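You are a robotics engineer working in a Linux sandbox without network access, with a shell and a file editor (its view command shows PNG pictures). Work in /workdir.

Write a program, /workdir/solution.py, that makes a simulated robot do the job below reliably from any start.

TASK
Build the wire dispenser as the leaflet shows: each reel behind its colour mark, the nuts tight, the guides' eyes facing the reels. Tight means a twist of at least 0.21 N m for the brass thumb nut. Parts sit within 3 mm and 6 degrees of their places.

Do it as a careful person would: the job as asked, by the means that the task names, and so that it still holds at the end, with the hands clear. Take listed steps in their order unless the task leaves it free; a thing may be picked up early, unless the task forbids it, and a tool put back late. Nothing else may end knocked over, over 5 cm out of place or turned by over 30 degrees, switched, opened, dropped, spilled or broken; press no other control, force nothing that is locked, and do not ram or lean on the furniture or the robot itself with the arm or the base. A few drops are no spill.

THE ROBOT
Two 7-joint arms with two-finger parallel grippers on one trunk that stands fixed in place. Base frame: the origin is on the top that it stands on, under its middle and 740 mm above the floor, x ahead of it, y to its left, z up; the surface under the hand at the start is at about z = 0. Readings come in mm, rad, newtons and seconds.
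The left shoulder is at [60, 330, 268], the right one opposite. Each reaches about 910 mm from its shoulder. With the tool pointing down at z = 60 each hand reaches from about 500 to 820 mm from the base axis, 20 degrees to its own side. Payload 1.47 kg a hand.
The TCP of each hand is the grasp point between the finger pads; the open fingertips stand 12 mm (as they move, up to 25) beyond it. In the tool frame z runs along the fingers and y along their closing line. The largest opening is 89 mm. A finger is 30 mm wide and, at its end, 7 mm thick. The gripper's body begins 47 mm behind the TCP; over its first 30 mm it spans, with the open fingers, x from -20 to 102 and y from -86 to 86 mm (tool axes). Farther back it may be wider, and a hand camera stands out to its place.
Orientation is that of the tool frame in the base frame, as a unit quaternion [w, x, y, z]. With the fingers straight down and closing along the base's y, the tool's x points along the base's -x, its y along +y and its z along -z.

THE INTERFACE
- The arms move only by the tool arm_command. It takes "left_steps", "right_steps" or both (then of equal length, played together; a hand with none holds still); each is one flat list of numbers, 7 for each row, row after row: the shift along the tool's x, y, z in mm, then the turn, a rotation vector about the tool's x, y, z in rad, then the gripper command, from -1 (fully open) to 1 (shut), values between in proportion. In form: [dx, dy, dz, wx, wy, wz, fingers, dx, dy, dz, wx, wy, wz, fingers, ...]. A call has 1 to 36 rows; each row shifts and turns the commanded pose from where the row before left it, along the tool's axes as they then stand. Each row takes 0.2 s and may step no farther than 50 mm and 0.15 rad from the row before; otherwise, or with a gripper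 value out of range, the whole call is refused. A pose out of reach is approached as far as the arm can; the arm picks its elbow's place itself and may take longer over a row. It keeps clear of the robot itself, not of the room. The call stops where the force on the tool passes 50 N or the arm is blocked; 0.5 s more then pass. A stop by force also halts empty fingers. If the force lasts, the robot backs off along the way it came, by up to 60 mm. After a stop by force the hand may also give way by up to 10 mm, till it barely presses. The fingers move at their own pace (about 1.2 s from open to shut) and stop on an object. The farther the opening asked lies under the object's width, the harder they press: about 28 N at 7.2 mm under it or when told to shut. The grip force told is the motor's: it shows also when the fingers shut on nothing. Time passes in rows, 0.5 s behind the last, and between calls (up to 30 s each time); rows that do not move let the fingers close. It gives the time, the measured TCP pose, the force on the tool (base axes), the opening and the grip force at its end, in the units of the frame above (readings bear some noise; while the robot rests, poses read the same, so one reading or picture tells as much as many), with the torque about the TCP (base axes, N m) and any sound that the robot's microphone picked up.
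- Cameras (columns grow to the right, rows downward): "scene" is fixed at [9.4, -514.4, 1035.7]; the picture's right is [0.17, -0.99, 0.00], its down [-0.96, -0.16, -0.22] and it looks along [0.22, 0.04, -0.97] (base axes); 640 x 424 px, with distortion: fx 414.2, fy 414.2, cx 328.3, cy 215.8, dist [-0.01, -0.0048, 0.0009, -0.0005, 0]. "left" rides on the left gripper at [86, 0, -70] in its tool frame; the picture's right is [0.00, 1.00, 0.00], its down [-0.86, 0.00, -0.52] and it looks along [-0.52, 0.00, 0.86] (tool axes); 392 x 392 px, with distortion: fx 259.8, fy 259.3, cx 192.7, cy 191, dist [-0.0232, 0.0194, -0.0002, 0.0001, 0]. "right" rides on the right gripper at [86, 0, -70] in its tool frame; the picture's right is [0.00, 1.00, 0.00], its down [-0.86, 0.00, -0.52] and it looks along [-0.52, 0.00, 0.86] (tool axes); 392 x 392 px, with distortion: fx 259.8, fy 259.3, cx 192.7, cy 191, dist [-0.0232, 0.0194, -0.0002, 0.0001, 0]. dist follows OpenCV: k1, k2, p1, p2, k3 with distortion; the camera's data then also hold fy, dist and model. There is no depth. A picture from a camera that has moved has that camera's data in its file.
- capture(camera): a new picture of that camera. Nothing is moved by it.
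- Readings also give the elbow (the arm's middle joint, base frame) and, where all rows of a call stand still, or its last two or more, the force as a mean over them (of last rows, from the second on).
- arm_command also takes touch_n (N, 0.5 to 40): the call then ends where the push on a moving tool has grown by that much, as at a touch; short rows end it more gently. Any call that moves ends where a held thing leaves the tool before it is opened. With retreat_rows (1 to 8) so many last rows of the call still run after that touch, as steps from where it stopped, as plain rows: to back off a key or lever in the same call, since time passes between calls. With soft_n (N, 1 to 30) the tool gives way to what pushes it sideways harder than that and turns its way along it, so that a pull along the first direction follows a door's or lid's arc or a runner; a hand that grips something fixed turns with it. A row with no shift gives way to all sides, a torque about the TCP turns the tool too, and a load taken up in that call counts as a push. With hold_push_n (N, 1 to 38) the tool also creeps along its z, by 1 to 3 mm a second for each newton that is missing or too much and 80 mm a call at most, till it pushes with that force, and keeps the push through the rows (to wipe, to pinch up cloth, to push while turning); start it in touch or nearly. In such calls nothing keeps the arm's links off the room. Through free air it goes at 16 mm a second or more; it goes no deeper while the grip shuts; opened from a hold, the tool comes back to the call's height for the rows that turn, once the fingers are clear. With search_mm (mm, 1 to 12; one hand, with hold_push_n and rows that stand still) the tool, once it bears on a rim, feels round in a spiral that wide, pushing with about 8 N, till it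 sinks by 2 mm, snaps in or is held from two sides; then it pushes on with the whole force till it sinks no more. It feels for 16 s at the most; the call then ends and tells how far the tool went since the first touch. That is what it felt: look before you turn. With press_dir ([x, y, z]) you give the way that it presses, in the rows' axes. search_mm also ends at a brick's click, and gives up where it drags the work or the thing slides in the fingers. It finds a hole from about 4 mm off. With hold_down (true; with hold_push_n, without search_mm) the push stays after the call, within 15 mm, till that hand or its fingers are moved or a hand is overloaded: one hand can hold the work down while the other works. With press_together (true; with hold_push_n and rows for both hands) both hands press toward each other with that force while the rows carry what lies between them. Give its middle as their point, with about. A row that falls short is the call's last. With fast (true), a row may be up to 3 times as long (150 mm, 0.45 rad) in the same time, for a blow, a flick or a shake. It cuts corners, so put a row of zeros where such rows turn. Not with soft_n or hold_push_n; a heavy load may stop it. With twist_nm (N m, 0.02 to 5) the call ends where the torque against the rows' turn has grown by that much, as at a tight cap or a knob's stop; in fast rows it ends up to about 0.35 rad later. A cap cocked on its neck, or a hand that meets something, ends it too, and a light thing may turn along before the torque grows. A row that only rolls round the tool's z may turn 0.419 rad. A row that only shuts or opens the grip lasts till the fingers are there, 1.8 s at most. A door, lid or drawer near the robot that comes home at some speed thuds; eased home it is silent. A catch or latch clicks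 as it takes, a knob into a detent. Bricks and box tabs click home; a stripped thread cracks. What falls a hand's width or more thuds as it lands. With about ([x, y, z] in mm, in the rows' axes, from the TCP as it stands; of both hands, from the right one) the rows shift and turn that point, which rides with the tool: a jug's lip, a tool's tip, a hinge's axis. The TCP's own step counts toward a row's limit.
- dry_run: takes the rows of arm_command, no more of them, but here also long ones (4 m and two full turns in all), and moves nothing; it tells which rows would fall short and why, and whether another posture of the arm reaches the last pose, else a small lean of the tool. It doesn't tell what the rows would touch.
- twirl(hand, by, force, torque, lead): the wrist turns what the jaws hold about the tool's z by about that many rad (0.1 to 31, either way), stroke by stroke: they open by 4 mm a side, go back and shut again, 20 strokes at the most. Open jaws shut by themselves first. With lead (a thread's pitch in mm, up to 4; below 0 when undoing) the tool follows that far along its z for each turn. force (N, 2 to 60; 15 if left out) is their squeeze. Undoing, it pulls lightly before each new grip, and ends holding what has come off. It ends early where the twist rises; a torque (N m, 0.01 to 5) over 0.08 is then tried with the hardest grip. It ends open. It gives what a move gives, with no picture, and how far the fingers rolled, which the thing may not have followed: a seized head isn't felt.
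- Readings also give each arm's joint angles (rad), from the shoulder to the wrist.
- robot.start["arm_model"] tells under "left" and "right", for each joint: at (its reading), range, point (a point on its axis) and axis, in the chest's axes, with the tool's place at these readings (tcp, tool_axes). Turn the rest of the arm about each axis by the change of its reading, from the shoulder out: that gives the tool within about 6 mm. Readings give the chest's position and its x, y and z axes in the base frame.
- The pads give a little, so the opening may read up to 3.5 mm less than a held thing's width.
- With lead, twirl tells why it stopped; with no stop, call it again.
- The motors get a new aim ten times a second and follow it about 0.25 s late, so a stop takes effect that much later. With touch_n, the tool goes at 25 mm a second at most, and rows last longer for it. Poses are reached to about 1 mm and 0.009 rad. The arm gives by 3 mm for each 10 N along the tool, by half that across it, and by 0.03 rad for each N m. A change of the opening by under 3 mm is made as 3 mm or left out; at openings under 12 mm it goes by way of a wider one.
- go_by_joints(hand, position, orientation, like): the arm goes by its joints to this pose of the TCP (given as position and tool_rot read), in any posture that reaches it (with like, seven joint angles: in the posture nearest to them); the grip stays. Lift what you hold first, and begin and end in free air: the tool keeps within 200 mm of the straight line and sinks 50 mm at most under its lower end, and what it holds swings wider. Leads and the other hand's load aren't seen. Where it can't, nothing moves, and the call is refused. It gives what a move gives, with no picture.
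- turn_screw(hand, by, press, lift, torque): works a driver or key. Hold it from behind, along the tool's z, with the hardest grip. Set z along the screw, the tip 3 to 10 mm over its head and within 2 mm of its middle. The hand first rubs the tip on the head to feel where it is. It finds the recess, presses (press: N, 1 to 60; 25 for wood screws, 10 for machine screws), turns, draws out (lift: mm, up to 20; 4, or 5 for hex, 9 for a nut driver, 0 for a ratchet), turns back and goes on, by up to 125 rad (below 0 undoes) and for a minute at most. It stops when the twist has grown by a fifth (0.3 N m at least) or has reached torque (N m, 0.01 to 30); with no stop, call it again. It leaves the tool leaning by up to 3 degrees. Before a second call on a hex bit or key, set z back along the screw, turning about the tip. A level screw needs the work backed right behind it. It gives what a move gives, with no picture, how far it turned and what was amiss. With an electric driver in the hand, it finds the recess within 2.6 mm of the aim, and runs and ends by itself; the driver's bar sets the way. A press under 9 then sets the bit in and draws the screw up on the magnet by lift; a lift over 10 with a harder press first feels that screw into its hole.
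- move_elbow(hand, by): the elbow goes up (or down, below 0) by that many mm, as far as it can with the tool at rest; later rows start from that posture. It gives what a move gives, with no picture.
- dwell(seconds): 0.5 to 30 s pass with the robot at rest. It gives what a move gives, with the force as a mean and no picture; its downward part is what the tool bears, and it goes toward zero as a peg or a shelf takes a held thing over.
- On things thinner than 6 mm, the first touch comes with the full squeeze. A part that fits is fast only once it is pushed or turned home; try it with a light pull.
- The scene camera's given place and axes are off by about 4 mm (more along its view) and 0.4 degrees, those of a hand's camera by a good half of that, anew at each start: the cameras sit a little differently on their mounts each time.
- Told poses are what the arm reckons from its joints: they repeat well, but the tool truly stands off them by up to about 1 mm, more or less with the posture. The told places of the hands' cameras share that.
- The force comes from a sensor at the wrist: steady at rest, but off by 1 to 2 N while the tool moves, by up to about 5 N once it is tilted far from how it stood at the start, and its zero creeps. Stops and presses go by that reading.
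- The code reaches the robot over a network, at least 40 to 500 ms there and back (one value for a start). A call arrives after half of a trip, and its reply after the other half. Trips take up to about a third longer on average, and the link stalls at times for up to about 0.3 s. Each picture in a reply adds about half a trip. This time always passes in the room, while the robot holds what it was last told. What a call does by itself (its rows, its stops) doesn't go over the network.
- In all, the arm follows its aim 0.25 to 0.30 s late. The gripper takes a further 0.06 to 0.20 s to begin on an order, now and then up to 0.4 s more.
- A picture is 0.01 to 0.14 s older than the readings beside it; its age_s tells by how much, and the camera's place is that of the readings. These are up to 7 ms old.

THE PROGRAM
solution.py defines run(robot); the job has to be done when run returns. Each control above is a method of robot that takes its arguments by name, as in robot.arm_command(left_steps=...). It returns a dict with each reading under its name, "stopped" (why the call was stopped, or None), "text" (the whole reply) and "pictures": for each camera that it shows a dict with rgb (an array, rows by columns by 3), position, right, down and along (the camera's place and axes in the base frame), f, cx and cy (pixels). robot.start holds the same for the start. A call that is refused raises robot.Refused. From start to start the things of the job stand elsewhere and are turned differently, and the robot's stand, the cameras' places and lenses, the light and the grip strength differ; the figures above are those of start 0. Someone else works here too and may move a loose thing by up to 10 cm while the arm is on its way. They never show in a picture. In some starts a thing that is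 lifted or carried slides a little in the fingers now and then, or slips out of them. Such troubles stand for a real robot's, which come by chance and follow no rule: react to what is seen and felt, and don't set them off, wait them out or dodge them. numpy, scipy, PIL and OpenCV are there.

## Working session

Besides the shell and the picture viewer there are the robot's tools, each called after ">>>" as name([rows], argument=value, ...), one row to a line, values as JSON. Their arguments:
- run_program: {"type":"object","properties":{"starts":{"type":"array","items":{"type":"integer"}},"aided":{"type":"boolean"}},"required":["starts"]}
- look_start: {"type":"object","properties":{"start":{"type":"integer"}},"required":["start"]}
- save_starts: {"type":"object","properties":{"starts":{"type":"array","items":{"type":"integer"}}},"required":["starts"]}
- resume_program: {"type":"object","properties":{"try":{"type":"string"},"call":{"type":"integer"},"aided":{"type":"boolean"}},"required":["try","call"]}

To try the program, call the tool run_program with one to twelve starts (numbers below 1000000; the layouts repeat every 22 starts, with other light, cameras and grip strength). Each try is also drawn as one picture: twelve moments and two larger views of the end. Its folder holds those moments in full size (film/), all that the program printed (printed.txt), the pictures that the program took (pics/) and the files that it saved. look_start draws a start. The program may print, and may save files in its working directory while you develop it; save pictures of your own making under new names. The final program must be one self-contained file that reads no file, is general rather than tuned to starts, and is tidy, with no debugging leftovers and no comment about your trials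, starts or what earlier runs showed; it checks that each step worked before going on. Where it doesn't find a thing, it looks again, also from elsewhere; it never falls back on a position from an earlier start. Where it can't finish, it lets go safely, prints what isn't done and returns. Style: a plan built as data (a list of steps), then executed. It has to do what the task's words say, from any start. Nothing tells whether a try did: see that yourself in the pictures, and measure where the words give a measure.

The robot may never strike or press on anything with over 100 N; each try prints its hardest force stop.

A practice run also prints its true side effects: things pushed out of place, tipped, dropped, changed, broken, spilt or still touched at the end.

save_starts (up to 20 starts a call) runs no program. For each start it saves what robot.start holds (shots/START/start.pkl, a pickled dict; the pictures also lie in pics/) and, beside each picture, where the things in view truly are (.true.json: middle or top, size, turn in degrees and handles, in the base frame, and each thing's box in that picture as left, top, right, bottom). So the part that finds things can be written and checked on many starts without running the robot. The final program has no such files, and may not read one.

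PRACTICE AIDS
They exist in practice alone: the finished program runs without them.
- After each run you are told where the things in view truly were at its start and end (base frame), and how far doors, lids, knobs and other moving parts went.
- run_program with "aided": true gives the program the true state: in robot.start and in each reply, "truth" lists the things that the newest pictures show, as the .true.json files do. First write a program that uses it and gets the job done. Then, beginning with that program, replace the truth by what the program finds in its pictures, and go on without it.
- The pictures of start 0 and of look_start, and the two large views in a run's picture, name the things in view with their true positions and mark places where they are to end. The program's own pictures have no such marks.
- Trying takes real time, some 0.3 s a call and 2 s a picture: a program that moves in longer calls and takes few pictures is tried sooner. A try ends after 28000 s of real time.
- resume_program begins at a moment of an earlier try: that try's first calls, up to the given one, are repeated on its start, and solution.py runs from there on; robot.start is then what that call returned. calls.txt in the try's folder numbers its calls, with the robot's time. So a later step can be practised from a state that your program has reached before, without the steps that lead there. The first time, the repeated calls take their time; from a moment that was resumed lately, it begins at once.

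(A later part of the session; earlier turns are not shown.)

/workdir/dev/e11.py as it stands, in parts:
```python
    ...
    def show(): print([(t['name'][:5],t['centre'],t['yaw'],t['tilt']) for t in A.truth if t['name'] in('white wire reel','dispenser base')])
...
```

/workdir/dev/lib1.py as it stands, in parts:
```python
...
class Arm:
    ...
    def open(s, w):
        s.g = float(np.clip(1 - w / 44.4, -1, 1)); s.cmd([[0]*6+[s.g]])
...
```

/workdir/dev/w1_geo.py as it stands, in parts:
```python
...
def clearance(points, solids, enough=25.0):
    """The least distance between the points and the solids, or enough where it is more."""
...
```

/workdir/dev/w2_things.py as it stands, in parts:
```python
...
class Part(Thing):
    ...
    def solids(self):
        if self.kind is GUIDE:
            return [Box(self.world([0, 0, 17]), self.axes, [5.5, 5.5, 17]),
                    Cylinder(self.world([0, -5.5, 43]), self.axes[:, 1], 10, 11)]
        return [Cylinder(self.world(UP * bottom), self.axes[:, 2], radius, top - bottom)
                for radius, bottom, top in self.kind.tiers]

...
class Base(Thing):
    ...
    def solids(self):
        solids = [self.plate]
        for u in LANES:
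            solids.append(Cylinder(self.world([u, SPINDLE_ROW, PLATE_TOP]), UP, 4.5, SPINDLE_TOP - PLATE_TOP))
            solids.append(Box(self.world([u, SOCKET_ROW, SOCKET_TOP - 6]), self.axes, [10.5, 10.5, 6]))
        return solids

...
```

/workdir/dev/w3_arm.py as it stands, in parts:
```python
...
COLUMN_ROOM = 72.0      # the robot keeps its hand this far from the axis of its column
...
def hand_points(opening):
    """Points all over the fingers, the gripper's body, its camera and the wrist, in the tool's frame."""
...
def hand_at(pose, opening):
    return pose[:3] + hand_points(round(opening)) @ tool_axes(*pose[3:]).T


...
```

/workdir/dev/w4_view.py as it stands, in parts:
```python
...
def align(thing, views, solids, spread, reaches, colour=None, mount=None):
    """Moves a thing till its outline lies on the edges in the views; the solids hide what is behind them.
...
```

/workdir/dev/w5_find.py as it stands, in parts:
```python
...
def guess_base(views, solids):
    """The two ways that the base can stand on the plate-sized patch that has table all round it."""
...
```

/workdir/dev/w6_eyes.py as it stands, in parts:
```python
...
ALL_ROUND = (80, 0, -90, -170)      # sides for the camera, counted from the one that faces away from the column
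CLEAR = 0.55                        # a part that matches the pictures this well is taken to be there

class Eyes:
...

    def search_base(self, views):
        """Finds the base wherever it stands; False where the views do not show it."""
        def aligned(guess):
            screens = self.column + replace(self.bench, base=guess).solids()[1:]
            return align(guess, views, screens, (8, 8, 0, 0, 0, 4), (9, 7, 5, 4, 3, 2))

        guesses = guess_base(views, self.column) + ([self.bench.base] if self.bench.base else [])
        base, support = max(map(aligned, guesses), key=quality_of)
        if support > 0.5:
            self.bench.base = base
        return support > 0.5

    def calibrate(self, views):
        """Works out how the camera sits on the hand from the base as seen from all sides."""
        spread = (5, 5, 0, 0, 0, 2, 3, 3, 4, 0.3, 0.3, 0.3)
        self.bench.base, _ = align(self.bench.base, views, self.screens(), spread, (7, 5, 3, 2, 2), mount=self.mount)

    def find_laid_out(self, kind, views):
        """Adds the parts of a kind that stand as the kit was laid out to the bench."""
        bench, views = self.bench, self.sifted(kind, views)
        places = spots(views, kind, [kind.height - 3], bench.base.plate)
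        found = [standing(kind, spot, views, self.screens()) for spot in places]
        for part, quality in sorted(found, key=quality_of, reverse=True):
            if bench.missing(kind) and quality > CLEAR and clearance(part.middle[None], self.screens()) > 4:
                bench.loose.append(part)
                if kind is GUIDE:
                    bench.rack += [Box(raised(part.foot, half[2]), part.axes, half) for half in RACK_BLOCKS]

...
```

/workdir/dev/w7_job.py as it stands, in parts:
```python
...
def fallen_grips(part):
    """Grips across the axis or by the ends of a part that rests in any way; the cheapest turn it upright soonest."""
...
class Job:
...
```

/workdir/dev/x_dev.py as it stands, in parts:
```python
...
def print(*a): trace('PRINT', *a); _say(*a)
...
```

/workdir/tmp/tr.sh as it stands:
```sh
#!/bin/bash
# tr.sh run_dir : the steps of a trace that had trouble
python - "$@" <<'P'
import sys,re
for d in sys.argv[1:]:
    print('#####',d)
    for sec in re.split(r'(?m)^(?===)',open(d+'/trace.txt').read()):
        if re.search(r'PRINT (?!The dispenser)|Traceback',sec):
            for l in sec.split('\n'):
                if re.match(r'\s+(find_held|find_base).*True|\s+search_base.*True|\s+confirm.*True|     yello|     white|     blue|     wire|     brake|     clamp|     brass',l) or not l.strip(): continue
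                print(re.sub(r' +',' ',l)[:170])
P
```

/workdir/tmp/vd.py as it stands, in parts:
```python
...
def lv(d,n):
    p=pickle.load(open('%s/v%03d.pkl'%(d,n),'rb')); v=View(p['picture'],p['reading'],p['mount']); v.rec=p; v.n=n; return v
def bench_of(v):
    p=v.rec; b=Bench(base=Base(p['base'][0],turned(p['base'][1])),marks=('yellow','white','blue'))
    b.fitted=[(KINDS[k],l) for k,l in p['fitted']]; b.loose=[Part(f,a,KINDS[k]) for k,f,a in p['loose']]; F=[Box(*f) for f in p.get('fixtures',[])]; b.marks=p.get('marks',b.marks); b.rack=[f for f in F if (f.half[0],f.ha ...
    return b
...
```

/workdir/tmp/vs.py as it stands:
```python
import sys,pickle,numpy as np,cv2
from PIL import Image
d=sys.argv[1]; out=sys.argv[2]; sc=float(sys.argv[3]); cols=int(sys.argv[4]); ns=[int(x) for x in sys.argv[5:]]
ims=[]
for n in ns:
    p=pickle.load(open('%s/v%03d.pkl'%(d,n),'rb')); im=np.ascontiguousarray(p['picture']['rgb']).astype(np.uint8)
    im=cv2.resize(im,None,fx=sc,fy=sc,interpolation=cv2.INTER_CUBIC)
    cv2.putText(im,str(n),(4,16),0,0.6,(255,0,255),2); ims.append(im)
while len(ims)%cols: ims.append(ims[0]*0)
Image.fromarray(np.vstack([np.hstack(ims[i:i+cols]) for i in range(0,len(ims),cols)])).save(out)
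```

```bash
cd /workdir && python - <<'E'
import re
p='dev/w6_eyes.py'; s=open(p).read()
old=s[s.index('    def search_base'):s.index('    def find_laid_out')]
new='''    def search_base(self, views):
        """Finds the base wherever it stands, and at first the camera's mount with it; False where it does not show."""
        def aligned(guess):
            screens, mount = self.column + replace(self.bench, base=guess).solids()[1:], self.mount.copy()
            spread = np.r_[8, 8, 0, 0, 0, 4, MOUNT_PLAY * (not self.bench.marks)]
            return *align(guess, views, screens, spread, (9, 7, 5, 4, 3, 2), mount=mount), mount

        guesses = guess_base(views, self.column) + ([self.bench.base] if self.bench.base else [])
        base, support, mount = max(map(aligned, guesses), key=quality_of)
        if support > 0.5:
            self.bench.base, self.mount = base, mount
        return support > 0.5

    def calibrate(self, views):
        """Works out how the camera sits on the hand from the base as seen from all sides."""
        spread = np.r_[5, 5, 0, 0, 0, 2, MOUNT_PLAY]
        self.bench.base, _ = align(self.bench.base, views, self.screens(), spread, (7, 5, 3, 2, 2), mount=self.mount)

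'''
s=s.replace(old,new)
s=s.replace("CLEAR = 0.55 ","MOUNT_PLAY = np.array([3, 3, 5, 0.3, 0.3, 0.3])     # by how much the camera may sit off its told place and axes\nCLEAR = 0.55 ")
open(p,'w').write(s)
E
tmp/tr.sh runs/023_start53 | head -150
```

```text
##### runs/023_start53
== brake hub 1 t 33.5 call 30
 take_posture True -> None 
 go_over True -> <[ 352.4 -346.7 25.7 225.0 0.0] open 58 cost -10> [ 1.4 -0.1 -1.4 2.2 3.1 -0.9 -0.8]
 seize <brake hub [ 351.6 -347.0 0.0] tilt 0 yaw 0> <[ 351.6 -347.0 25.7 225.0 0.0] open 58 cost 0> 33.50 -> None w 41.1
 go_over -> <[ 236.8 -369.1 48.1 223.2 0.1] open 58 cost -10> [ 0.9 -0.7 -0.8 2.7 2.6 -1.1 -0.2]
 DROPPED near [ 236.7 -369.3 120.3]
PRINT The brake hub has slipped out of the fingers.
 shows brake hub 0 0.00 -> True v14 q 0.80 0.34
== brake hub 2 t 82.5 call 61
 go_over None -> <[ 255.6 -123.9 25.7 225.0 0.0] open 58 cost -10> [ 1.9 -0.1 -1.1 2.3 3.1 -0.9 0.1]
 seize <brake hub [ 254.7 -123.8 0.0] tilt 0 yaw 0> <[ 254.7 -123.8 25.7 225.0 0.0] open 58 cost 0> 33.50 -> None w 41.1
 DROPPED near [ 307.7 -308.3 165.2]
PRINT The brake hub has slipped out of the fingers.
 shows brake hub 1 0.00 -> False v18 q 0.28 0.99
PRINT brake hub 2: the brake hub is not in its place
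 take_posture False -> None 
 spots brake hub [[147, -135, 10], [15, 30, 10], [18, -36, 10], [240, -336, 10], [252, -246, 10]]
 fallen [v24 v25 v26 v27] [ 147.0 -135.0 10.5] [<brake hub [ 152.0 -138.3 21.6] tilt 94 yaw 96> 0.78] TRUE off [-0.1 -0.3 0.0] tilt 93
 survey -> None v27 <base [ 206.1 -455.9] -91.8> mount [-1.3 -0.9 2.2 0.2 -0.1 -0.3] ('yellow', 'white', 'blue')
 go_over -> <[ 178.1 -135.5 31.6 6.0 35.0] open 51 cost -2> [ 0.7 -0.3 0.0 2.6 0.3 1.4 0.4]
 seize <brake hub [ 152.0 -138.3 21.6] tilt 94 yaw 96> <[ 178.1 -135.5 31.6 6.0 35.0] open 51 cost -2> 4 -> None w 40.8
 go_over -> <[ 312.7 -102.2 26.7 310.0 -58.9] open 57 cost -10> [-0.4 -0.6 1.6 2.4 -0.4 1.2 2.2]
 put_down -> [ 320.2 -111.1 10.9] [ 312.7 -101.8 165.2 -50.1 -58.8]
 fallen [v28 v29 v30 v31] [ 320.2 -111.1 10.9] [<brake hub [ 320.8 -112.5 0.0] tilt 0 yaw -170> 0.88] TRUE off [-0.2 -0.5 0.0] tilt 0
 go_over None -> <[ 320.8 -112.5 25.7 300.0 0.0] open 58 cost -10> [ 1.1 -0.4 -0.4 2.6 -0.2 0.9 1.9]
 seize <brake hub [ 320.8 -112.9 0.0] tilt 0 yaw -170> <[ 320.8 -112.9 25.7 300.0 0.0] open 58 cost 0> 33.50 -> None w 42.2
 go_over -> <[ 234.1 -456.9 48.1 -61.8 0.2] open 58 cost -10> [ 0.2 -1.3 -0.8 2.9 -0.7 1.5 1.1]
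 put_in 1 -> None foot [-0.1 -0.5 9.0]
 shows brake hub 1 0.00 -> True v36 q 0.79 0.63
== brake hub 3 t 246.1 call 181
 go_over None -> <[ 319.6 -465.5 25.7 0.0 0.0] open 58 cost -10> [ 0.7 -1.1 -1.0 2.6 -0.9 1.4 0.3]
 seize <brake hub [ 320.2 -465.9 0.0] tilt 0 yaw 0> <[ 320.2 -465.9 25.7 0.0 0.0] open 58 cost 0> 33.50 -> None w 42.2
 call 201 arm_command [ 231.3 -545.1 165.2] heard: thud
 DROPPED near [ 231.3 -545.1 165.2]
PRINT The brake hub has slipped out of the fingers.
 shows brake hub 2 0.00 -> False v41 q 0.25 0.91
PRINT brake hub 3: the brake hub is not in its place
 spots brake hub [[324, -522, 10], [18, 27, 10], [15, -36, 10], [252, -246, 10], [240, -336, 10]]
 fallen [v47 v48 v49 v50] [ 324.0 -522.0 10.5] [<brake hub [ 323.8 -523.5 4.1] tilt 0 yaw 4> 0.67] TRUE off [-0.2 -0.5 8.1] tilt 180
 survey -> None v50 <base [ 206.2 -455.8] -91.9> mount [-1.3 -0.9 2.2 0.2 -0.1 -0.3] ('yellow', 'white', 'blue')
 go_over None -> <[ 323.8 -523.5 29.7 0.0 0.0] open 58 cost -10> [ 0.6 -1.0 -1.1 2.6 -0.9 1.3 0.1]
 seize <brake hub [ 324.9 -523.7 4.1] tilt 0 yaw 4> <[ 324.9 -523.7 29.7 0.0 0.0] open 58 cost 0> 33.50 -> None w 41.5
 go_over -> <[ 230.9 -544.9 48.1 28.1 -0.1] open 58 cost -10> [ 0.3 -1.3 -1.0 2.7 -0.9 1.5 -0.6]
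 find_held <brake hub [ 0.4 -0.0 22.3] tilt 180 yaw -4> v53 -> False 
PRINT brake hub 3: the brake hub lies askew in the fingers
 go_over -> <[ 320.2 -111.7 24.4 40.0 -0.1] open 58 cost -10> [ 1.5 -0.5 -0.8 2.6 -0.4 1.0 0.3]
 call 262 arm_command [ 319.8 -112.1 24.7] stopped in row 10 (right hand): the force on the tool changed by as much as was asked
 put_down -> [ 320.1 -111.8 11.4] [ 320.2 -112.6 165.3 40.0 0.1]
 spots brake hub [[324, -117, 10], [15, 30, 10], [15, -36, 10], [255, -249, 10], [240, -339, 10]]
 fallen [v59 v60 v61 v62] [ 324.0 -117.0 10.5] [<brake hub [ 323.1 -118.0 18.2] tilt 178 yaw -91> 0.94] TRUE off [ 0.2 -0.8 0.2] tilt 180
 survey -> None v62 <base [ 206.3 -456.1] -91.8> mount [-1.3 -0.9 2.2 0.2 -0.1 -0.3] ('yellow', 'white', 'blue')
 go_over -> <[ 328.7 -124.8 29.2 308.7 30.0] open 51 cost 11> [ 1.0 -0.3 -0.6 2.5 0.4 1.0 1.1]
 seize <brake hub [ 323.1 -118.0 18.2] tilt 178 yaw -91> <[ 328.7 -124.8 29.2 308.7 30.0] open 51 cost 11> 4 -> None w 41.5
 go_over -> <[307.2 -95.8 26.9 310.0 -60.7] open 58 cost -10> [ 1.0 0.1 0.3 2.3 -0.8 1.5 2.6]
 call 309 arm_command [307.2 -95.7 29.8] stopped in row 10 (right hand): the force on the tool changed by as much as was asked
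 put_down -> [ 320.5 -111.3 21.8] [307.8 -96.3 165.5 -49.7 -60.2]
 fallen [v63 v64 v65 v66] [ 320.5 -111.3 21.8] [<brake hub [ 319.0 -103.7 21.6] tilt 93 yaw 40> 0.78] TRUE off [-0.4 -0.6 0.0] tilt 93
 go_over -> <[ 327.5 -111.4 30.7 -35.7 35.0] open 52 cost 0> [ 1.8 -0.5 -1.4 2.4 0.1 1.1 1.1]
 seize <brake hub [ 319.0 -103.7 21.6] tilt 93 yaw 40> <[ 327.5 -111.4 30.7 -35.7 35.0] open 52 cost 0> 4 -> None w 41.1
 go_over -> <[ 315.2 -103.5 26.8 310.0 -58.2] open 57 cost -7> [ 1.4 0.1 -0.1 2.4 -0.8 1.4 2.5]
 put_down -> [ 320.4 -111.8 23.3] [ 315.9 -104.4 163.9 -49.4 -57.4]
 fallen [v67 v68 v69 v70] [ 320.4 -111.8 23.3] [<brake hub [ 322.6 -113.8 0.0] tilt 0 yaw -176> 0.86] TRUE off [ 0.6 -0.8 -0.0] tilt 0
 go_over None -> <[ 322.6 -113.8 25.7 300.0 0.0] open 58 cost -10> [ 1.4 -0.5 -0.7 2.6 -0.4 1.0 2.0]
 seize <brake hub [ 322.2 -114.0 0.0] tilt 0 yaw -176> <[ 322.2 -114.0 25.7 300.0 0.0] open 58 cost 0> 33.50 -> None w 41.5
 go_over -> <[ 231.6 -545.2 48.2 -61.8 0.3] open 58 cost -10> [ 0.3 -1.3 -1.0 2.7 -0.9 1.5 1.0]
 put_in 2 -> None foot [-0.4 0.2 12.0]
 shows brake hub 2 0.00 -> True v75 q 0.76 0.84
== clamp hub 1 t 640.9 call 479
 go_over True -> <[ 195.4 -666.1 33.4 210.0 0.0] open 50 cost -10> [ 0.9 -1.0 -1.5 2.1 2.1 -1.4 -0.7]
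 seize <clamp hub [ 194.4 -666.1 0.0] tilt 0 yaw 0> <[ 194.4 -666.1 33.4 210.0 0.0] open 50 cost 0> 25.50 -> None w 33.7
 call 498 arm_command [ 264.8 -441.9 165.9] heard: thud
 DROPPED near [ 264.8 -441.9 165.9]
PRINT The clamp hub has slipped out of the fingers.
 shows clamp hub 0 0.00 -> False v94 q 0.28 0.98
PRINT clamp hub 1: the clamp hub is not in its place
 take_posture False -> None 
 spots clamp hub [[306, -423, 8]]
 fallen [v100 v101 v102 v103] [ 306.0 -423.0 8.3] [<clamp hub [ 304.6 -423.7 18.0] tilt 180 yaw -168> 0.90] TRUE off [-0.4 -0.7 0.0] tilt 180
 survey -> None v103 <base [ 206.2 -455.9] -91.9> mount [-1.3 -0.9 2.2 0.2 -0.1 -0.3] ('yellow', 'white', 'blue')
 go_over -> <[ 311.5 -412.9 26.8 237.4 -60.0] open 42 cost 17> [-0.4 -0.0 0.6 2.4 -0.6 1.6 2.7]
 seize <clamp hub [ 304.6 -423.7 18.0] tilt 180 yaw -168> <[ 311.5 -412.9 26.8 237.4 -60.0] open 42 cost 17> 4 -> None w 34.0
 go_over -> <[ 271.0 -130.3 29.8 130.0 29.9] open 50 cost -10> [ 1.4 -0.4 -0.3 2.6 -0.6 1.2 -0.8]
 put_down -> [ 282.6 -143.6 17.2] [ 271.4 -130.2 165.2 130.0 29.7]
 fallen [v104 v105 v106 v107] [ 282.6 -143.6 17.2] [<clamp hub [ 278.5 -135.9 16.6] tilt 90 yaw 40> 0.89] TRUE off [ 0.3 -0.7 0.6] tilt 90
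 go_over -> <[ 296.9 -157.5 31.3 -49.6 30.0] open 42 cost -10> [ 0.8 -0.4 -0.5 2.6 0.3 1.1 1.0]
 seize <clamp hub [ 278.5 -135.9 16.6] tilt 90 yaw 40> <[ 296.9 -157.5 31.3 -49.6 30.0] open 42 cost -10> 4 -> None w 32.6
 go_over -> <[ 272.7 -132.3 26.8 310.0 -59.9] open 49 cost -10> [ 0.6 -0.0 0.7 2.5 -0.7 1.5 2.6]
 call 584 arm_command [ 272.3 -131.9 28.7] stopped in row 10 (right hand): the force on the tool changed by as much as was asked
 put_down -> [ 281.6 -143.2 9.6] [ 271.6 -131.5 165.3 -50.2 -59.7]
 fallen [v108 v109 v110 v111] [ 281.6 -143.2 9.6] [<clamp hub [ 281.6 -144.0 0.0] tilt 0 yaw 64> 0.93] TRUE off [-0.4 -1.0 0.0] tilt 0
 take_posture True -> None 
 go_over True -> <[ 281.6 -144.0 33.4 225.0 0.0] open 50 cost -10> [ 2.0 -0.1 -1.3 2.3 3.1 -0.9 0.0]
 seize <clamp hub [ 281.1 -144.3 0.0] tilt 0 yaw 64> <[ 281.1 -144.3 33.4 225.0 0.0] open 50 cost 0> 25.50 -> None w 33.7
 go_over -> <[ 236.9 -369.0 93.3 223.1 -0.1] open 50 cost -10> [ 1.3 -1.0 -0.9 2.7 2.4 -1.3 0.2]
 call 629 arm_command [ 236.9 -368.5 93.1] stopped in row 2 (right hand): the force on the tool changed by as much as was asked
 put_in 0 -> None foot [ 0.0 0.4 -0.2]
 shows clamp hub 0 0.00 -> True v116 q 0.95 0.97
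== clamp hub 2 t 860.5 call 632
 go_over None -> <[ 283.9 -653.5 33.4 225.0 0.0] open 50 cost -10> [ 1.2 -1.0 -1.5 1.9 2.1 -1.4 -0.8]
 seize <clamp hub [ 283.6 -653.9 0.0] tilt 0 yaw 0> <[ 283.6 -653.9 33.4 225.0 0.0] open 50 cost 0> 25.50 -> None w 33.7
 go_over -> <[ 234.1 -456.9 93.4 223.2 -0.3] open 50 cost -10> [ 0.9 -0.8 -1.0 2.6 2.4 -1.2 -0.3]
 DROPPED near [ 234.2 -457.4 140.1]
PRINT The clamp hub has slipped out of the fingers.
 shows clamp hub 1 0.00 -> True v121 q 0.83 0.98
== clamp hub 3 t 891.6 call 660
 go_over None -> <[ 306.2 -594.7 33.4 195.0 0.0] open 50 cost -10> [ 1.2 -0.8 -1.6 2.1 2.3 -1.2 -0.2]
 seize <clamp hub [ 305.9 -594.8 0.0] tilt 0 yaw 0> <[ 305.9 -594.8 33.4 195.0 0.0] open 50 cost 0> 25.50 -> None w 34.0
 go_over -> <[ 231.2 -545.2 93.5 193.2 -0.4] open 50 cost -10> [ 0.8 -0.7 -1.3 2.4 2.4 -1.2 -0.2]
 DROPPED near [ 232.0 -545.4 140.6]
 call 682 arm_command [ 232.0 -545.4 140.5] heard: thud
PRINT The clamp hub has slipped out of the fingers.
 shows clamp hub 2 0.00 -> False v127 q 0.16 0.98
PRINT clamp hub 3: the clamp hub is not in its place
 take_posture False -> None 
 spots clamp hub []
 spots clamp hub []
 survey -> None v142 <base [ 206.0 -456.2] -91.9> mount [-1.3 -0.9 2.2 0.2 -0.1 -0.3] ('yellow', 'white', 'blue')
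PRINT clamp hub 3: no clamp hub is to be seen
 spots clamp hub []
 spots clamp hub []
 survey -> None v157 <base [ 206.2 -456.3] -91.8> mount [-1.3 -0.9 2.2 0.2 -0.1 -0.3] ('yellow', 'white', 'blue')
PRINT clamp hub 3: no clamp hub is to be seen
 spots clamp hub []
 spots clamp hub []
 survey -> None v172 <base [ 206.0 -456.3] -91.8> mount [-1.3 -0.9 2.2 0.2 -0.1 -0.3] ('yellow', 'white', 'blue')
PRINT clamp hub 3: no clamp hub is to be seen
 spots clamp hub []
 spots clamp hub []
 survey -> None v187 <base [ 206.0 -456.3] -91.8> mount [-1.3 -0.9 2.2 0.2 -0.1 -0.3] ('yellow', 'white', 'blue')
PRINT clamp hub 3: no clamp hub is to be seen
 spots clamp hub []
 spots clamp hub []
 survey -> None v202 <base [ 205.9 -456.2] -91.8> mount [-1.3 -0.9 2.2 0.2 -0.1 -0.3] ('yellow', 'white', 'blue')
PRINT clamp hub 3: no clamp hub is to be seen
== let go t 1211.7 call 926
PRINT Not done: clamp hub 3, make room for the guides, nut 1, nut 2, nut 3, guide 1, guide 2, guide 3.
```

```bash
cd /workdir && cat tmp/t25.py; python tmp/vs.py runs/023_start53 tmp/a.png 1 4 47 48 49 50
```

```text
# replay of the fallen() calls of runs: t25.py dirs... [only=v24]
import os; os.environ['MODS']='w0_head w1_geo w2_things w3_arm w4_view w5_find w6_eyes'
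exec(open('/workdir/tmp/vd.py').read())
class A: column=np.array([60.,-330,0])
only=[a[5:] for a in sys.argv if a.startswith('only=')]; ims=[]
for d in [a for a in sys.argv[1:] if '=' not in a]:
    kind=None
    for line in open(d+'/trace.txt'):
        m=re.match(r'\s+fallen \[(.*?)\] \[(.*?)\] \[<(.*?) \[',line)
        if not m or only and m[1].split()[0] not in only: continue
        k=KINDS[m[3]]; V=[lv(d,int(x[1:])) for x in m[1].split()]; spot=np.array(m[2].split(),float); b=bench_of(V[0]); e=Eyes(A,b)
        S=e.sifted(k,V); p,q=fallen(k,spot,S,e.screens(),b.base.plate)
        T=[t for v in V for t in v.rec['truth'] or [] if t['name']==k.name]; t=min(T,key=lambda t:np.linalg.norm(t['centre']-p.middle)) if T else None
        print(d[-11:],m[1].split()[0],k.name,p.middle,'tilt %.0f q %.2f'%(p.tilt,q),t and 'off %s true tilt %s'%(p.middle-t['centre'],t['tilt']),flush=True)
        if only:
            ims+=[crop(v,p.middle,[p],half=50) for v in V]
            for v,s in zip(V,S):
                w=copy.copy(v); w.rgb=np.dstack([np.nan_to_num(s.colours[k.colour],nan=0.5)*255]*3); ims.append(crop(w,p.middle,[],half=50))
if ims: save(ims,'tmp/a.png',4)
```

View /workdir/tmp/a.png

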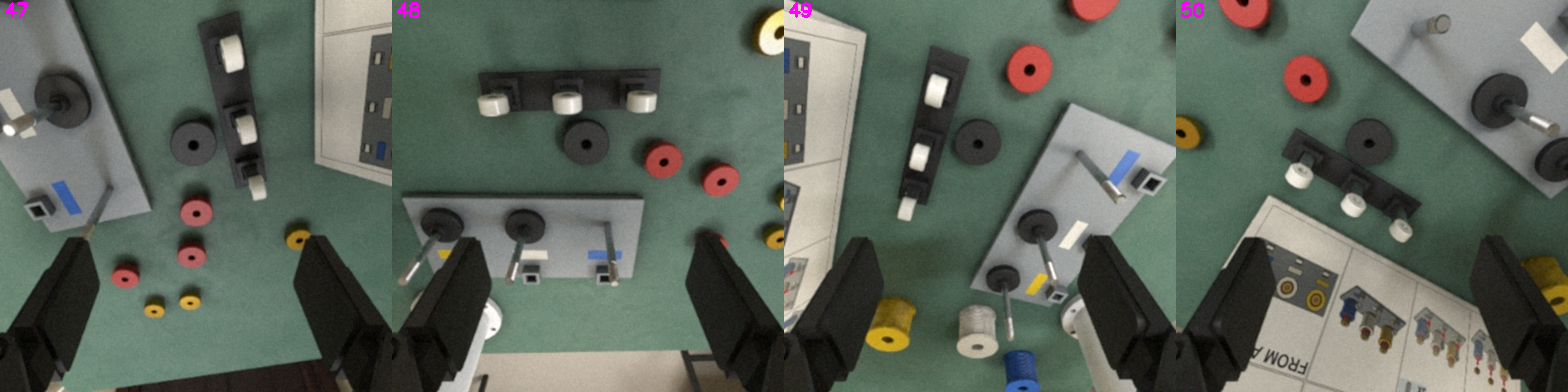

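```bash
cd /workdir && tmp/tr.sh runs/023_start54 | grep -n -B12 -A12 -E "askew|did not close" | cut -c1-190 | head -120
```

```text
1-##### runs/023_start54
2-== brake hub 1 t 33.0 call 30
3- go_over None -> <[ 297.8 -135.8 25.7 285.0 0.0] open 58 cost -10> [ 0.1 -0.6 0.5 2.7 0.3 1.0 1.7]
4- seize <brake hub [ 297.8 -136.8 0.0] tilt 0 yaw 0> <[ 297.8 -136.8 25.7 285.0 0.0] open 58 cost 0> 33.50 -> None w 40.8
5- go_over -> <[ 279.0 -369.4 48.1 -67.8 -0.1] open 58 cost -10> [-0.1 -0.9 -0.0 2.9 -0.0 1.1 1.0]
6- call 58 arm_command [ 279.7 -369.5 115.8] stopped in row 1 (right hand): the force on the tool changed by as much as was asked
7- call 60 arm_command [ 278.1 -370.2 47.8] the right tool went since the first touch: [-1.5, -0.2, -67.4]
8- feel_in 7 4 -> False 
9- find_held <brake hub [ 0.1 -0.0 25.8] tilt 180 yaw -75> v14 -> False 
10:PRINT brake hub 1: the brake hub lies askew in the fingers
11- go_over -> <[ 320.3 -111.3 24.5 310.0 -0.1] open 57 cost -10> [ 0.2 -0.4 0.5 2.6 0.2 0.9 1.4]
12- call 66 arm_command [ 318.8 -111.3 25.8] stopped in row 10 (right hand): the force on the tool changed by as much as was asked
13- put_down -> [ 318.9 -111.3 9.0] [ 319.0 -112.0 165.2 -49.8 0.8]
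14- spots brake hub [[321, -111, 10], [189, -252, 10], [12, 33, 10], [21, -33, 10], [42, 0, 10]]
15- fallen [v20 v21 v22 v23] [ 321.0 -111.0 10.5] [<brake hub [ 319.0 -110.9 0.0] tilt 0 yaw -180> 0.88] TRUE off [1.0 0.1 0.0] tilt 0
16- survey -> None v23 <base [ 239.4 -453.0] -97.7> mount [ 1.1 -0.5 1.0 0.1 -0.0 0.1] ('yellow', 'white', 'blue')
17- go_over None -> <[ 319.0 -110.9 25.7 285.0 0.0] open 58 cost -10> [-0.1 -0.5 0.7 2.6 0.4 1.0 1.7]
18- seize <brake hub [ 319.3 -111.2 0.0] tilt 0 yaw -180> <[ 319.3 -111.2 25.7 285.0 0.0] open 58 cost 0> 33.50 -> None w 41.6
19- call 113 arm_command [ 279.4 -370.8 162.5] heard: thud
20- DROPPED near [ 279.4 -370.8 162.5]
21-PRINT The brake hub has slipped out of the fingers.
22- shows brake hub 0 0.00 -> False v28 q 0.06 0.99
--
32- put_down -> [ 321.9 -112.1 10.8] [ 316.1 -106.0 165.4 -50.3 8.4]
33- fallen [v42 v43 v44 v45] [ 321.9 -112.1 10.8] [<brake hub [ 322.3 -112.6 0.0] tilt 0 yaw -179> 0.89] TRUE off [ 1.3 0.4 -0.0] tilt 0
34- go_over None -> <[ 322.3 -112.6 25.7 285.0 0.0] open 58 cost -10> [-0.1 -0.5 0.8 2.6 0.4 1.0 1.7]
35- seize <brake hub [ 322.4 -112.7 0.0] tilt 0 yaw -179> <[ 322.4 -112.7 25.7 285.0 0.0] open 58 cost 0> 33.50 -> None w 42.0
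36- go_over -> <[ 278.7 -369.5 48.1 -82.7 -0.3] open 58 cost -10> [-0.4 -0.9 0.2 2.9 0.2 1.1 1.1]
37- call 220 arm_command [ 278.9 -369.6 115.0] stopped in row 1 (right hand): the force on the tool changed by as much as was asked
38- call 222 arm_command [ 278.0 -369.8 48.2] the right tool went since the first touch: [-1.3, -0.4, -67.5]
39- feel_in 7 4 -> False 
40- put_in 0 -> None foot [-0.9 0.1 10.2]
41- shows brake hub 0 0.00 -> True v51 q 0.82 0.33
42-== brake hub 2 t 301.0 call 226
43- go_over None -> <[ 359.0 -381.3 25.7 315.0 0.0] open 58 cost -9> [-0.3 -0.5 0.1 2.7 0.1 1.0 0.6]
44:PRINT brake hub 2: the fingers did not close on the brake hub
45- confirm <brake hub [ 359.1 -381.8 0.0] tilt 0 yaw 0> -> False v58 q 0.04 -0.05
46- spots brake hub [[387, -405, 10], [186, -249, 10], [15, 30, 10], [27, -30, 10], [210, -336, 10]]
47- fallen [v59 v60 v61 v62] [ 387.0 -405.0 10.5] [<brake hub [ 387.2 -405.6 0.0] tilt 0 yaw -177> 0.88] TRUE off [0.2 0.4 0.0] tilt 0
48- survey -> None v62 <base [ 239.3 -452.9] -97.7> mount [ 1.1 -0.5 1.0 0.1 -0.0 0.1] ('yellow', 'white', 'blue')
49- go_over None -> <[ 371.8 -311.7 25.7 300.0 0.0] open 58 cost -10> [-0.3 -0.5 0.3 2.7 0.2 0.9 0.9]
50- seize <brake hub [ 371.8 -312.1 0.0] tilt 0 yaw 0> <[ 371.8 -312.1 25.7 300.0 0.0] open 58 cost 0> 33.50 -> None w 42.0
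51- call 289 arm_command [ 328.6 -397.7 164.2] heard: thud
52- DROPPED near [ 328.6 -397.7 164.2]
53-PRINT The brake hub has slipped out of the fingers.
54- shows brake hub 1 0.00 -> False v66 q 0.04 0.98
55-PRINT brake hub 2: the brake hub is not in its place
56- spots brake hub [[369, -324, 10], [186, -249, 10], [15, 33, 10], [24, -33, 10], [210, -336, 10]]
```

```bash
cd /workdir && tmp/tr.sh runs/023_start55 | awk '/== guide/{f=1} f' | cut -c1-190 | head -60
```

```text
== guide 1 t 936.2 call 747
 take_posture True -> None 
 go_over True -> <[ 367.6 -458.6 60.9 269.3 0.0] open 27 cost -10> [ 1.6 -0.5 -1.6 2.1 2.6 -1.1 -1.3]
 seize <wire guide [ 367.5 -458.7 4.0] tilt 0 yaw 91> <[ 367.5 -458.7 60.9 270.8 0.0] open 27 cost 0> 2.50 -> None w 11.2
 go_over -> <[ 205.9 -343.9 69.0 -97.0 0.2] open 27 cost -5> [ 0.8 -0.7 -0.6 2.7 2.7 -1.0 -0.9]
 DROPPED near [ 206.3 -343.7 97.2]
PRINT The wire guide has slipped out of the fingers.
 shows wire guide 0 0.00 -> False v146 q 0.37 0.96
PRINT guide 1: the wire guide is not in its place
 take_posture False -> None 
 spots wire guide [[174, -354, 17], [180, -321, 5], [183, -543, 17], [231, -549, 80], [225, -315, 80]]
 fallen [v152 v153 v154 v155] [ 174.0 -354.0 17.0] [<wire guide [ 186.9 -314.5 7.5] tilt 92 yaw -22> 0.88] TRUE off [ 0.0 -1.1 0.5] tilt 90
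 survey -> None v155 <base [ 240.8 -437.3] -97.1> mount [-3.1 0.6 -8.4 -0.2 -0.3 0.2] ('yellow', 'white', 'blue')
PRINT guide 1: no room for the hand
 survey -> None v160 <base [ 240.9 -437.3] -97.1> mount [-3.1 0.6 -8.4 -0.2 -0.3 0.2] ('yellow', 'white', 'blue')
PRINT guide 1: no room for the hand
 survey -> None v165 <base [ 240.6 -437.3] -97.0> mount [-3.1 0.6 -8.4 -0.2 -0.3 0.2] ('yellow', 'white', 'blue')
PRINT guide 1: no room for the hand
 survey -> None v170 <base [ 240.8 -437.2] -97.1> mount [-3.1 0.6 -8.4 -0.2 -0.3 0.2] ('yellow', 'white', 'blue')
PRINT guide 1: no room for the hand
 survey -> None v175 <base [ 240.7 -437.2] -97.1> mount [-3.1 0.6 -8.4 -0.2 -0.3 0.2] ('yellow', 'white', 'blue')
PRINT guide 1: no room for the hand
== let go t 1085.8 call 881
PRINT Not done: guide 1, guide 2, guide 3.
```

```bash
cd /workdir && python tmp/vs.py runs/023_start55 tmp/a.png 1 4 152 153 154 155; cat tmp/t23.py; grep -A12 "fallen \[v152" runs/023_start55/trace.txt | cut -c1-220
```

```text
# how often is there room for a part that rests somewhere on or near the plate
import os; os.environ['MODS']='w0_head w1_geo w2_things w3_arm w4_view w5_find w6_eyes w7_job'
exec(open('/workdir/tmp/vd.py').read())
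class A: column=np.array([60.,-330,0])
J=Job.__new__(Job); J.arm=A
def cases(seed,n):
    rng=np.random.default_rng(seed)
    while n:
        k=[BRAKE,CLAMP,NUT,GUIDE][n%4]; b=Bench(base=Base(np.array([245,-450,0.]),turned(-90+rng.uniform(-8,8))),marks=tuple(REELS))
        order=[(BRAKE,l) for l in range(3)]+[(r,l) for l,r in enumerate(REELS.values())]+[(x,l) for x in (CLAMP,NUT,GUIDE) for l in range(3)]
        b.fitted=order[:order.index((k,int(rng.integers(3))))]
        for y in (-458,-510,-562): b.rack+=[Box([368,y,h[2]],turned(90),h) for h in RACK_BLOCKS]
        if k is GUIDE: ax=turned(rng.uniform(0,360))@[rotation([math.pi/2,0,0]),rotation([math.radians(84),0,0])@turned(90)][rng.integers(2)]
        else: ax=turned(rng.uniform(0,360))@rotation([math.radians(rng.choice([0,180,38 if k is not BRAKE else 150])),0,0])
        p=Part(np.zeros(3),ax,k); uv=rng.uniform([-115,-50],[115,50]); p=p.moved(b.base.world([*uv,0])-p.middle); p=p.moved(UP*(12-p.lowest))
        S=b.solids()
        if clearance(p.hull,S[1:])<0.5 or min(clearance(s.hull(),p.solids()) for s in S[1:])<0.5 or clearance(p.middle[None],S[1:])<5: continue
        n-=1; yield p,b,uv
if __name__=='__main__' and len(sys.argv)>1:
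  for p,b,uv in cases(int(sys.argv[1]),60):
    S=b.solids(); G=list(fallen_grips(p)); best=-9
    for g in G:
        best=max(best,J.room(g,S))
        if best>1.5: break
    if best<=1.5:
        r,g=max(((J.room(replace(g,opening=g.opening-3),S),g) for g in G),key=lambda x:x[0]); P=hand_at(g.pose,g.opening-3); s=min(S,key=lambda s:clearance(P,[s])); i=s.distance(P).argmin()
        print('%-16s'%p.kind.name,'tilt %3.0f'%p.tilt,uv.round(),len(b.fitted),'best %.1f narrow %.1f'%(best,r),'lean',g.pose[4],'z %.0f'%s.middle[2],hand_points(round(g.opening-3))[i],flush=True)
    fallen [v152 v153 v154 v155] [ 174.0 -354.0   17.0] [<wire guide [ 186.9 -314.5    7.5] tilt 92 yaw -22> 0.88] TRUE off [ 0.0 -1.1  0.5] tilt 90
  survey -> None v155 <base [ 240.8 -437.3] -97.1> mount [-3.1  0.6 -8.4 -0.2 -0.3  0.2] ('yellow', 'white', 'blue')
     wire [368, -510, 4] wire [368, -562, 4] wire [187, -315, 7]TILT92
PRINT guide 1: no room for the hand
  search_base [v156 v157 v158 v159 v160] -> True <base [ 240.9 -437.3] -97.1>
  survey -> None v160 <base [ 240.9 -437.3] -97.1> mount [-3.1  0.6 -8.4 -0.2 -0.3  0.2] ('yellow', 'white', 'blue')
     wire [368, -510, 4] wire [368, -562, 4] wire [187, -315, 7]TILT92
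PRINT guide 1: no room for the hand
  search_base [v161 v162 v163 v164 v165] -> True <base [ 240.6 -437.3] -97.0>
  survey -> None v165 <base [ 240.6 -437.3] -97.0> mount [-3.1  0.6 -8.4 -0.2 -0.3  0.2] ('yellow', 'white', 'blue')
     wire [368, -510, 4] wire [368, -562, 4] wire [187, -315, 7]TILT92
PRINT guide 1: no room for the hand
  search_base [v166 v167 v168 v169 v170] -> True <base [ 240.8 -437.2] -97.1>
```

View /workdir/tmp/a.png

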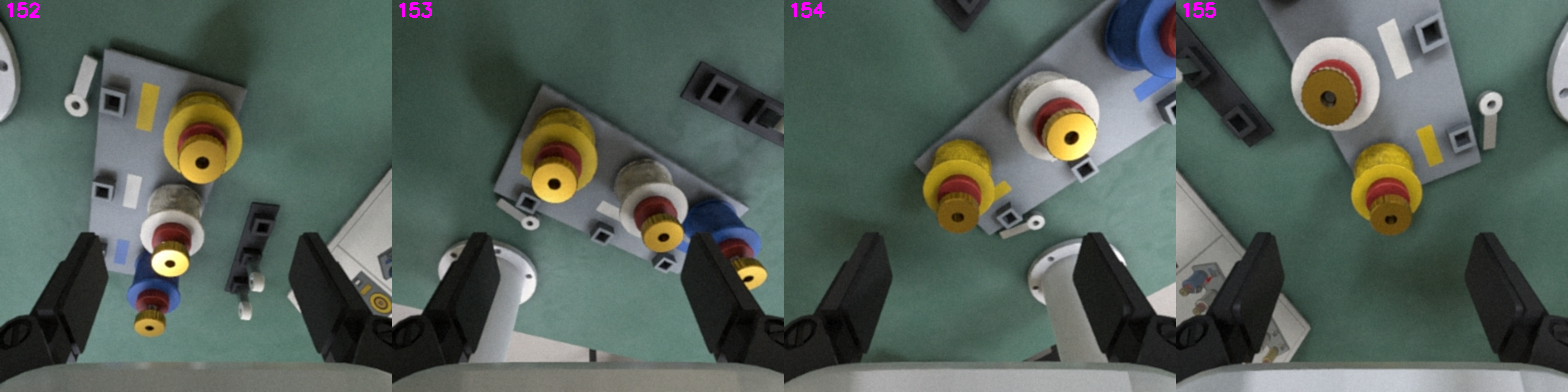

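```bash
cd /workdir && cat > tmp/t29.py <<'E'
import os; os.environ['MODS']='w0_head w1_geo w2_things w3_arm w4_view w5_find w6_eyes w7_job'
exec(open('/workdir/tmp/vd.py').read())
class A: column=np.array([60.,-330,0])
J=Job.__new__(Job); J.arm=A
v=lv('runs/023_start55',157); b=bench_of(v); p=[p for p in b.loose if p.tilt>10][0]
S=b.solids(but=p); G=list(fallen_grips(p)); print(len(G), p.middle)
R=[]
for g in G:
    P=hand_at(g.pose,g.opening); col=np.linalg.norm(P[:,:2]-A.column[:2],axis=1); 
    R.append((clearance(P,S,10.),col.min()-COLUMN_ROOM,g,hand_points(round(g.opening))[col.argmin()],P[col.argmin(),2]))
R.sort(key=lambda r:-min(r[0],r[1]+2))
for r in R[:15]: print('%.1f %.1f'%r[:2],r[2].pose,r[2].opening,r[3],r[4])
print()
R.sort(key=lambda r:-r[0])
for r in R[:25]: print('%.1f %.1f'%r[:2],r[2].pose,r[2].opening,r[3],r[4])
E
python tmp/t29.py
```

```text
572 [ 177.  -339.1    6.5]
-1.0 -1.8 [ 168.6 -332.1   28.6  -36.8   15. ] 62.27839019904025 [-57.  19. -82.] 122.53807995949009
-3.0 3.4 [ 172.7 -346.6   29.6  233.2  -45. ] 35.63520058821056 [ 16.   68.  -35.8] 66.15358022123701
-3.6 -3.3 [ 185.5 -344.8   23.9  -36.8    0. ] 62.27839019904026 [ -57.   19. -122.] 145.94354445227552
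-3.6 2.1 [ 172.6 -335.1   26.2  -36.8   15. ] 62.27839019904025 [-57.  19. -82.] 120.15436225599682
-3.8 -4.2 [ 192.1 -320.6   28.    53.2    0. ] 35.635200588210566 [ -38.  -53. -160.] 188.01409582485934
-3.8 -4.2 [ 192.1 -320.6   28.   233.2    0. ] 35.635200588210566 [  38.   53. -160.] 188.01409582485934
-4.1 1.0 [ 171.5 -334.3   28.1  -36.8   15. ] 62.27839019904026 [-57.  19. -82.] 122.01448306806606
-2.1 -6.2 [ 170.1 -350.    30.4   53.2   35. ] 35.635200588210566 [-16.  -68.  -35.8] 68.8232101341141
-4.4 -4.6 [ 184.2 -339.4   24.7   -6.8    0. ] 62.317255326774884 [ -57.     6.3 -122. ] 146.72231428268475
-4.6 -3.6 [ 187.7 -343.4   24.9  -21.8    0. ] 62.37581565340612 [ -57.   19. -122.] 146.9269206170589
-4.6 -4.5 [ 184.2 -339.4   24.9   -6.8    0. ] 62.317255326774884 [ -57.     6.3 -122. ] 146.9369189455487
-4.6 0.9 [ 190.  -348.1   24.9  -36.8    0. ] 62.27839019904026 [ -57.   19. -122.] 146.94354445227552
-4.6 6.0 [ 177.8 -339.    28.8  143.2  -45. ] 62.27839019904025 [ 16.  -38.5  20.4] 25.71528464013478
-4.7 0.2 [ 175.8 -342.1   27.1 -111.8  -60. ] 29.113316085246467 [ 16.   64.5 -35.3] 58.550229193138435
-4.8 22.8 [ 191.7 -321.3   30.2   53.2   30. ] 35.635200588210566 [-16.  -32.   12.2] 27.581904387422895

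10.0 -55.9 [ 166.7 -337.3   27.3  173.2  -15. ] 62.31725532677488 [110.   -5.3 -60. ] 113.68972919494443
10.0 -68.8 [ 161.4 -336.7   24.9  173.2    0. ] 62.31725532677488 [  98.3   -5.3 -100. ] 124.93691894554871
10.0 -68.9 [ 166.8 -337.3   25.7  173.2    0. ] 62.31725532677488 [ 110.    -5.3 -100. ] 125.72231428268475
10.0 -69.1 [ 162.2 -336.8   25.6   -6.8  -60. ] 62.317255326774884 [-57.    6.3 -82. ] 17.246940865957466
10.0 -70.6 [ 163.9 -337.    26.5   -6.8  -55. ] 62.317255326774884 [ -28.     6.3 -108.7] 65.87942257453135
10.0 -69.0 [ 166.9 -337.3   23.9  173.2    0. ] 62.31725532677488 [ 110.    -5.3 -100. ] 123.93691894554871
9.4 -71.1 [ 167.5 -337.4   27.6   -6.8  -45. ] 62.317255326774884 [-57.    6.3 -95.3] 54.75216030264994
9.1 -71.0 [ 167.5 -337.4   26.2   -6.8  -60. ] 62.317255326774884 [ -28.     6.3 -108.7] 56.2391697285039
8.9 -50.5 [ 172.1 -337.9   28.   173.2  -15. ] 62.31725532677488 [110.   -5.3 -60. ] 114.47512453208047
8.3 -50.9 [ 171.7 -337.9   26.2  173.2  -15. ] 62.31725532677488 [110.   -5.3 -60. ] 112.62140346807092
8.1 -70.4 [ 169.3 -337.6   27.    -6.8  -55. ] 62.317255326774884 [-57.    6.3 -95.3] 35.00672520106009
6.8 -71.1 [ 171.1 -337.8   26.7   -6.8  -60. ] 62.31725532677488 [-57.    6.3 -95.3] 24.981363243512543
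6.5 -71.6 [ 171.3 -337.9   28.1  173.2   35. ] 62.31725532677488 [ 75.   -5.3 -86.7] 56.0620942202343
6.4 -71.4 [ 170.4 -337.7   26.2  173.2    0. ] 62.31725532677488 [ 110.    -5.3 -100. ] 126.24591117410877
6.2 -68.6 [ 172.9 -338.    28.3   -6.8  -45. ] 62.317255326774884 [ -42.5    6.3 -122. ] 84.48820957903891
5.9 -69.6 [ 172.9 -338.    27.5   -6.8  -55. ] 62.31725532677488 [-57.    6.3 -95.3] 35.53032209248413
5.4 -46.9 [ 175.7 -338.4   28.6  173.2  -15. ] 62.31725532677488 [110.   -5.3 -60. ] 114.99872142350449
4.8 -70.5 [ 173.3 -338.1   28.1  173.2   30. ] 62.31725532677488 [  75.    -5.3 -100. ] 77.23669163236593
4.8 -68.8 [ 173.3 -338.1   28.1   -6.8  -30. ] 62.317255326774884 [ -57.     6.3 -122. ] 105.28925051562358
4.6 -69.6 [ 172.3 -338.    24.7  173.2    0. ] 62.31725532677488 [ 110.    -5.3 -100. ] 124.72231428268475
4.2 -70.1 [ 176.7 -338.5   28.9  173.2   35. ] 62.31725532677488 [  75.    -5.3 -100. ] 67.7695168145569
4.0 -69.0 [ 172.8 -338.    22.8  173.2    0. ] 62.31725532677488 [ 110.    -5.3 -100. ] 122.80796484223885
3.9 -71.1 [ 176.5 -338.5   28.8   -6.8  -45. ] 62.31725532677488 [ -42.5    6.3 -122. ] 85.01180647046294
3.8 -45.4 [ 177.1 -338.5   26.2  173.2  -15. ] 62.31725532677488 [110.   -5.3 -60. ] 112.62140346807092
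2.9 -69.2 [ 178.7 -338.7   28.9  173.2   30. ] 62.31725532677488 [ 85.  -8. -88.] 62.62978212408871
```

```bash
cd /workdir && tmp/tr.sh runs/023_start56 | grep -n -B14 -A16 -E "does not go in" | cut -c1-190 | head -60; echo; tmp/tr.sh runs/023_start60 | grep -B8 -A8 "has left the fingers" | cut -c1-190 | head -40
```

```text
20- go_over -> <[ 315.6 -105.6 29.4 130.0 22.6] open 50 cost -10> [ 1.0 -0.3 -0.1 2.5 -0.5 1.0 -1.0]
21- call 346 arm_command [ 315.3 -104.7 30.6] stopped in row 10 (right hand): the force on the tool changed by as much as was asked
22- put_down -> [ 320.2 -110.5 9.9] [ 314.9 -104.7 165.0 130.1 22.5]
23- fallen [v64 v65 v66 v67] [ 320.2 -110.5 9.9] [<clamp hub [ 319.4 -111.0 0.0] tilt 0 yaw 91> 0.94] TRUE off [-0.6 -0.0 0.0] tilt 0
24- go_over None -> <[ 319.4 -111.0 33.4 285.0 0.0] open 50 cost -10> [ 0.5 -0.4 0.2 2.6 0.1 0.9 1.9]
25- seize <clamp hub [ 319.9 -111.0 0.0] tilt 0 yaw 91> <[ 319.9 -111.0 33.4 285.0 0.0] open 50 cost 0> 25.50 -> None w 32.9
26- go_over -> <[ 245.2 -442.9 93.5 -76.6 0.1] open 50 cost -10> [-0.1 -1.0 -0.4 2.9 -0.3 1.2 1.1]
27- call 391 arm_command [ 246.1 -443.1 92.8] stopped in row 2 (right hand): the force on the tool changed by as much as was asked
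28- call 392 arm_command [ 245.5 -441.8 92.8] the right tool went since the first touch: [-0.7, 1.3, 0.2] | stopped in row 3 (right hand): it sank and bears again, or is hel
29- feel_in 7 4 -> True 
30- call 394 arm_command [ 245.0 -442.9 92.7] the right tool went since the first touch: [-1.2, -0.5, 0.1] | stopped in row 3 (right hand): it sank and bears again, or is he
31- feel_in 7 4 -> True 
32- call 396 arm_command [ 246.1 -441.1 92.7] the right tool went since the first touch: [0.5, 2.1, 0.0]
33- feel_in 7 4 -> False 
34:PRINT clamp hub 2: the clamp hub does not go in
35- go_over -> <[ 320.5 -111.5 28.5 310.0 0.1] open 49 cost -10> [ 0.5 -0.4 0.2 2.6 0.1 0.9 1.5]
36- call 402 arm_command [ 319.3 -110.6 30.9] stopped in row 8 (right hand): the force on the tool changed by as much as was asked
37- put_down -> [ 319.3 -110.5 9.4] [ 319.7 -110.7 165.4 -50.1 0.2]
38- spots clamp hub [[318, -108, 8]]
39- fallen [v80 v81 v82 v83] [ 318.0 -108.0 8.3] [<clamp hub [ 319.1 -110.5 0.0] tilt 0 yaw -124> 0.94] TRUE off [-0.9 0.5 -0.0] tilt 0
40- survey -> None v83 <base [ 217.3 -440.6] -91.3> mount [ 2.0 1.6 2.5 0.2 -0.0 -0.2] ('yellow', 'white', 'blue')
41- go_over None -> <[ 319.1 -110.5 33.4 285.0 0.0] open 50 cost -10> [ 0.2 -0.4 0.4 2.6 0.2 0.9 1.8]
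42- seize <clamp hub [ 319.3 -110.6 0.0] tilt 0 yaw -124> <[ 319.3 -110.6 33.4 285.0 0.0] open 50 cost 0> 25.50 -> None w 33.2
43- go_over -> <[ 245.1 -440.8 93.9 -76.3 0.3] open 50 cost -10> [-0.3 -0.9 -0.2 2.9 -0.2 1.2 1.0]
44- call 461 arm_command [ 245.0 -440.4 93.7] stopped in row 2 (right hand): the force on the tool changed by as much as was asked
45- put_in 1 -> None foot [-0.2 0.4 -0.2]
46- shows clamp hub 1 0.00 -> True v88 q 0.93 0.98
47-== clamp hub 3 t 667.7 call 464
48- go_over None -> <[ 355.6 -618.2 33.4 270.0 0.0] open 50 cost -10> [-0.3 -0.1 -0.5 2.3 -0.1 0.9 0.9]
49- seize <clamp hub [ 355.8 -618.4 0.0] tilt 0 yaw 0> <[ 355.8 -618.4 33.4 270.0 0.0] open 50 cost 0> 25.50 -> None w 33.6
50- call 482 arm_command [ 244.1 -529.3 165.6] heard: thud

 go_over -> <[ 256.6 -454.1 48.1 -100.8 0.1] open 58 cost -10> [-0.4 -0.8 -0.2 2.9 -0.1 1.1 1.3]
 call 198 arm_command [ 256.9 -454.5 85.3] stopped in row 2 (right hand): the force on the tool changed by as much as was asked
 feel_in 7 4 -> False 
 put_in 1 -> None foot [ 0.4 -0.5 10.5]
 shows brake hub 1 0.00 -> True v48 q 0.80 0.76
== brake hub 3 t 315.6 call 204
 go_over None -> <[ 319.6 -464.8 25.7 0.0 0.0] open 58 cost -10> [ 0.0 -0.6 -0.5 2.7 -0.3 1.0 -0.2]
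 call 220 arm_command [ 319.8 -465.2 46.6] stopped in row 3 (right hand): the held thing left the tool
PRINT brake hub 3: the part has left the fingers
 spots brake hub [[321, -465, 10], [171, -240, 10], [12, 33, 10], [21, -33, 10], [279, -336, 10]]
 fallen [v56 v57 v58 v59] [ 321.0 -465.0 10.5] [<brake hub [ 320.4 -466.5 0.0] tilt 0 yaw 175> 0.87] TRUE off [-0.6 -0.5 0.0] tilt 0
 survey -> None v59 <base [ 229.3 -448.3] -100.8> mount [ 0.4 -0.1 -2.3 0.1 -0.1 -0.1] ('yellow', 'white', 'blue')
 go_over None -> <[ 320.4 -466.5 25.7 0.0 0.0] open 58 cost -10> [-0.1 -0.6 -0.4 2.7 -0.2 1.0 -0.3]
 seize <brake hub [ 321.1 -466.5 0.0] tilt 0 yaw 175> <[ 321.1 -466.5 25.7 0.0 0.0] open 58 cost 0> 33.50 -> None w 41.1
 go_over -> <[ 240.2 -540.1 48.1 19.2 0.1] open 58 cost -10> [-0.2 -0.7 -0.6 2.8 -0.5 1.1 -0.8]
 put_in 2 -> None foot [-0.6 -0.2 10.1]
 shows brake hub 2 0.00 -> True v64 q 0.84 0.78
```

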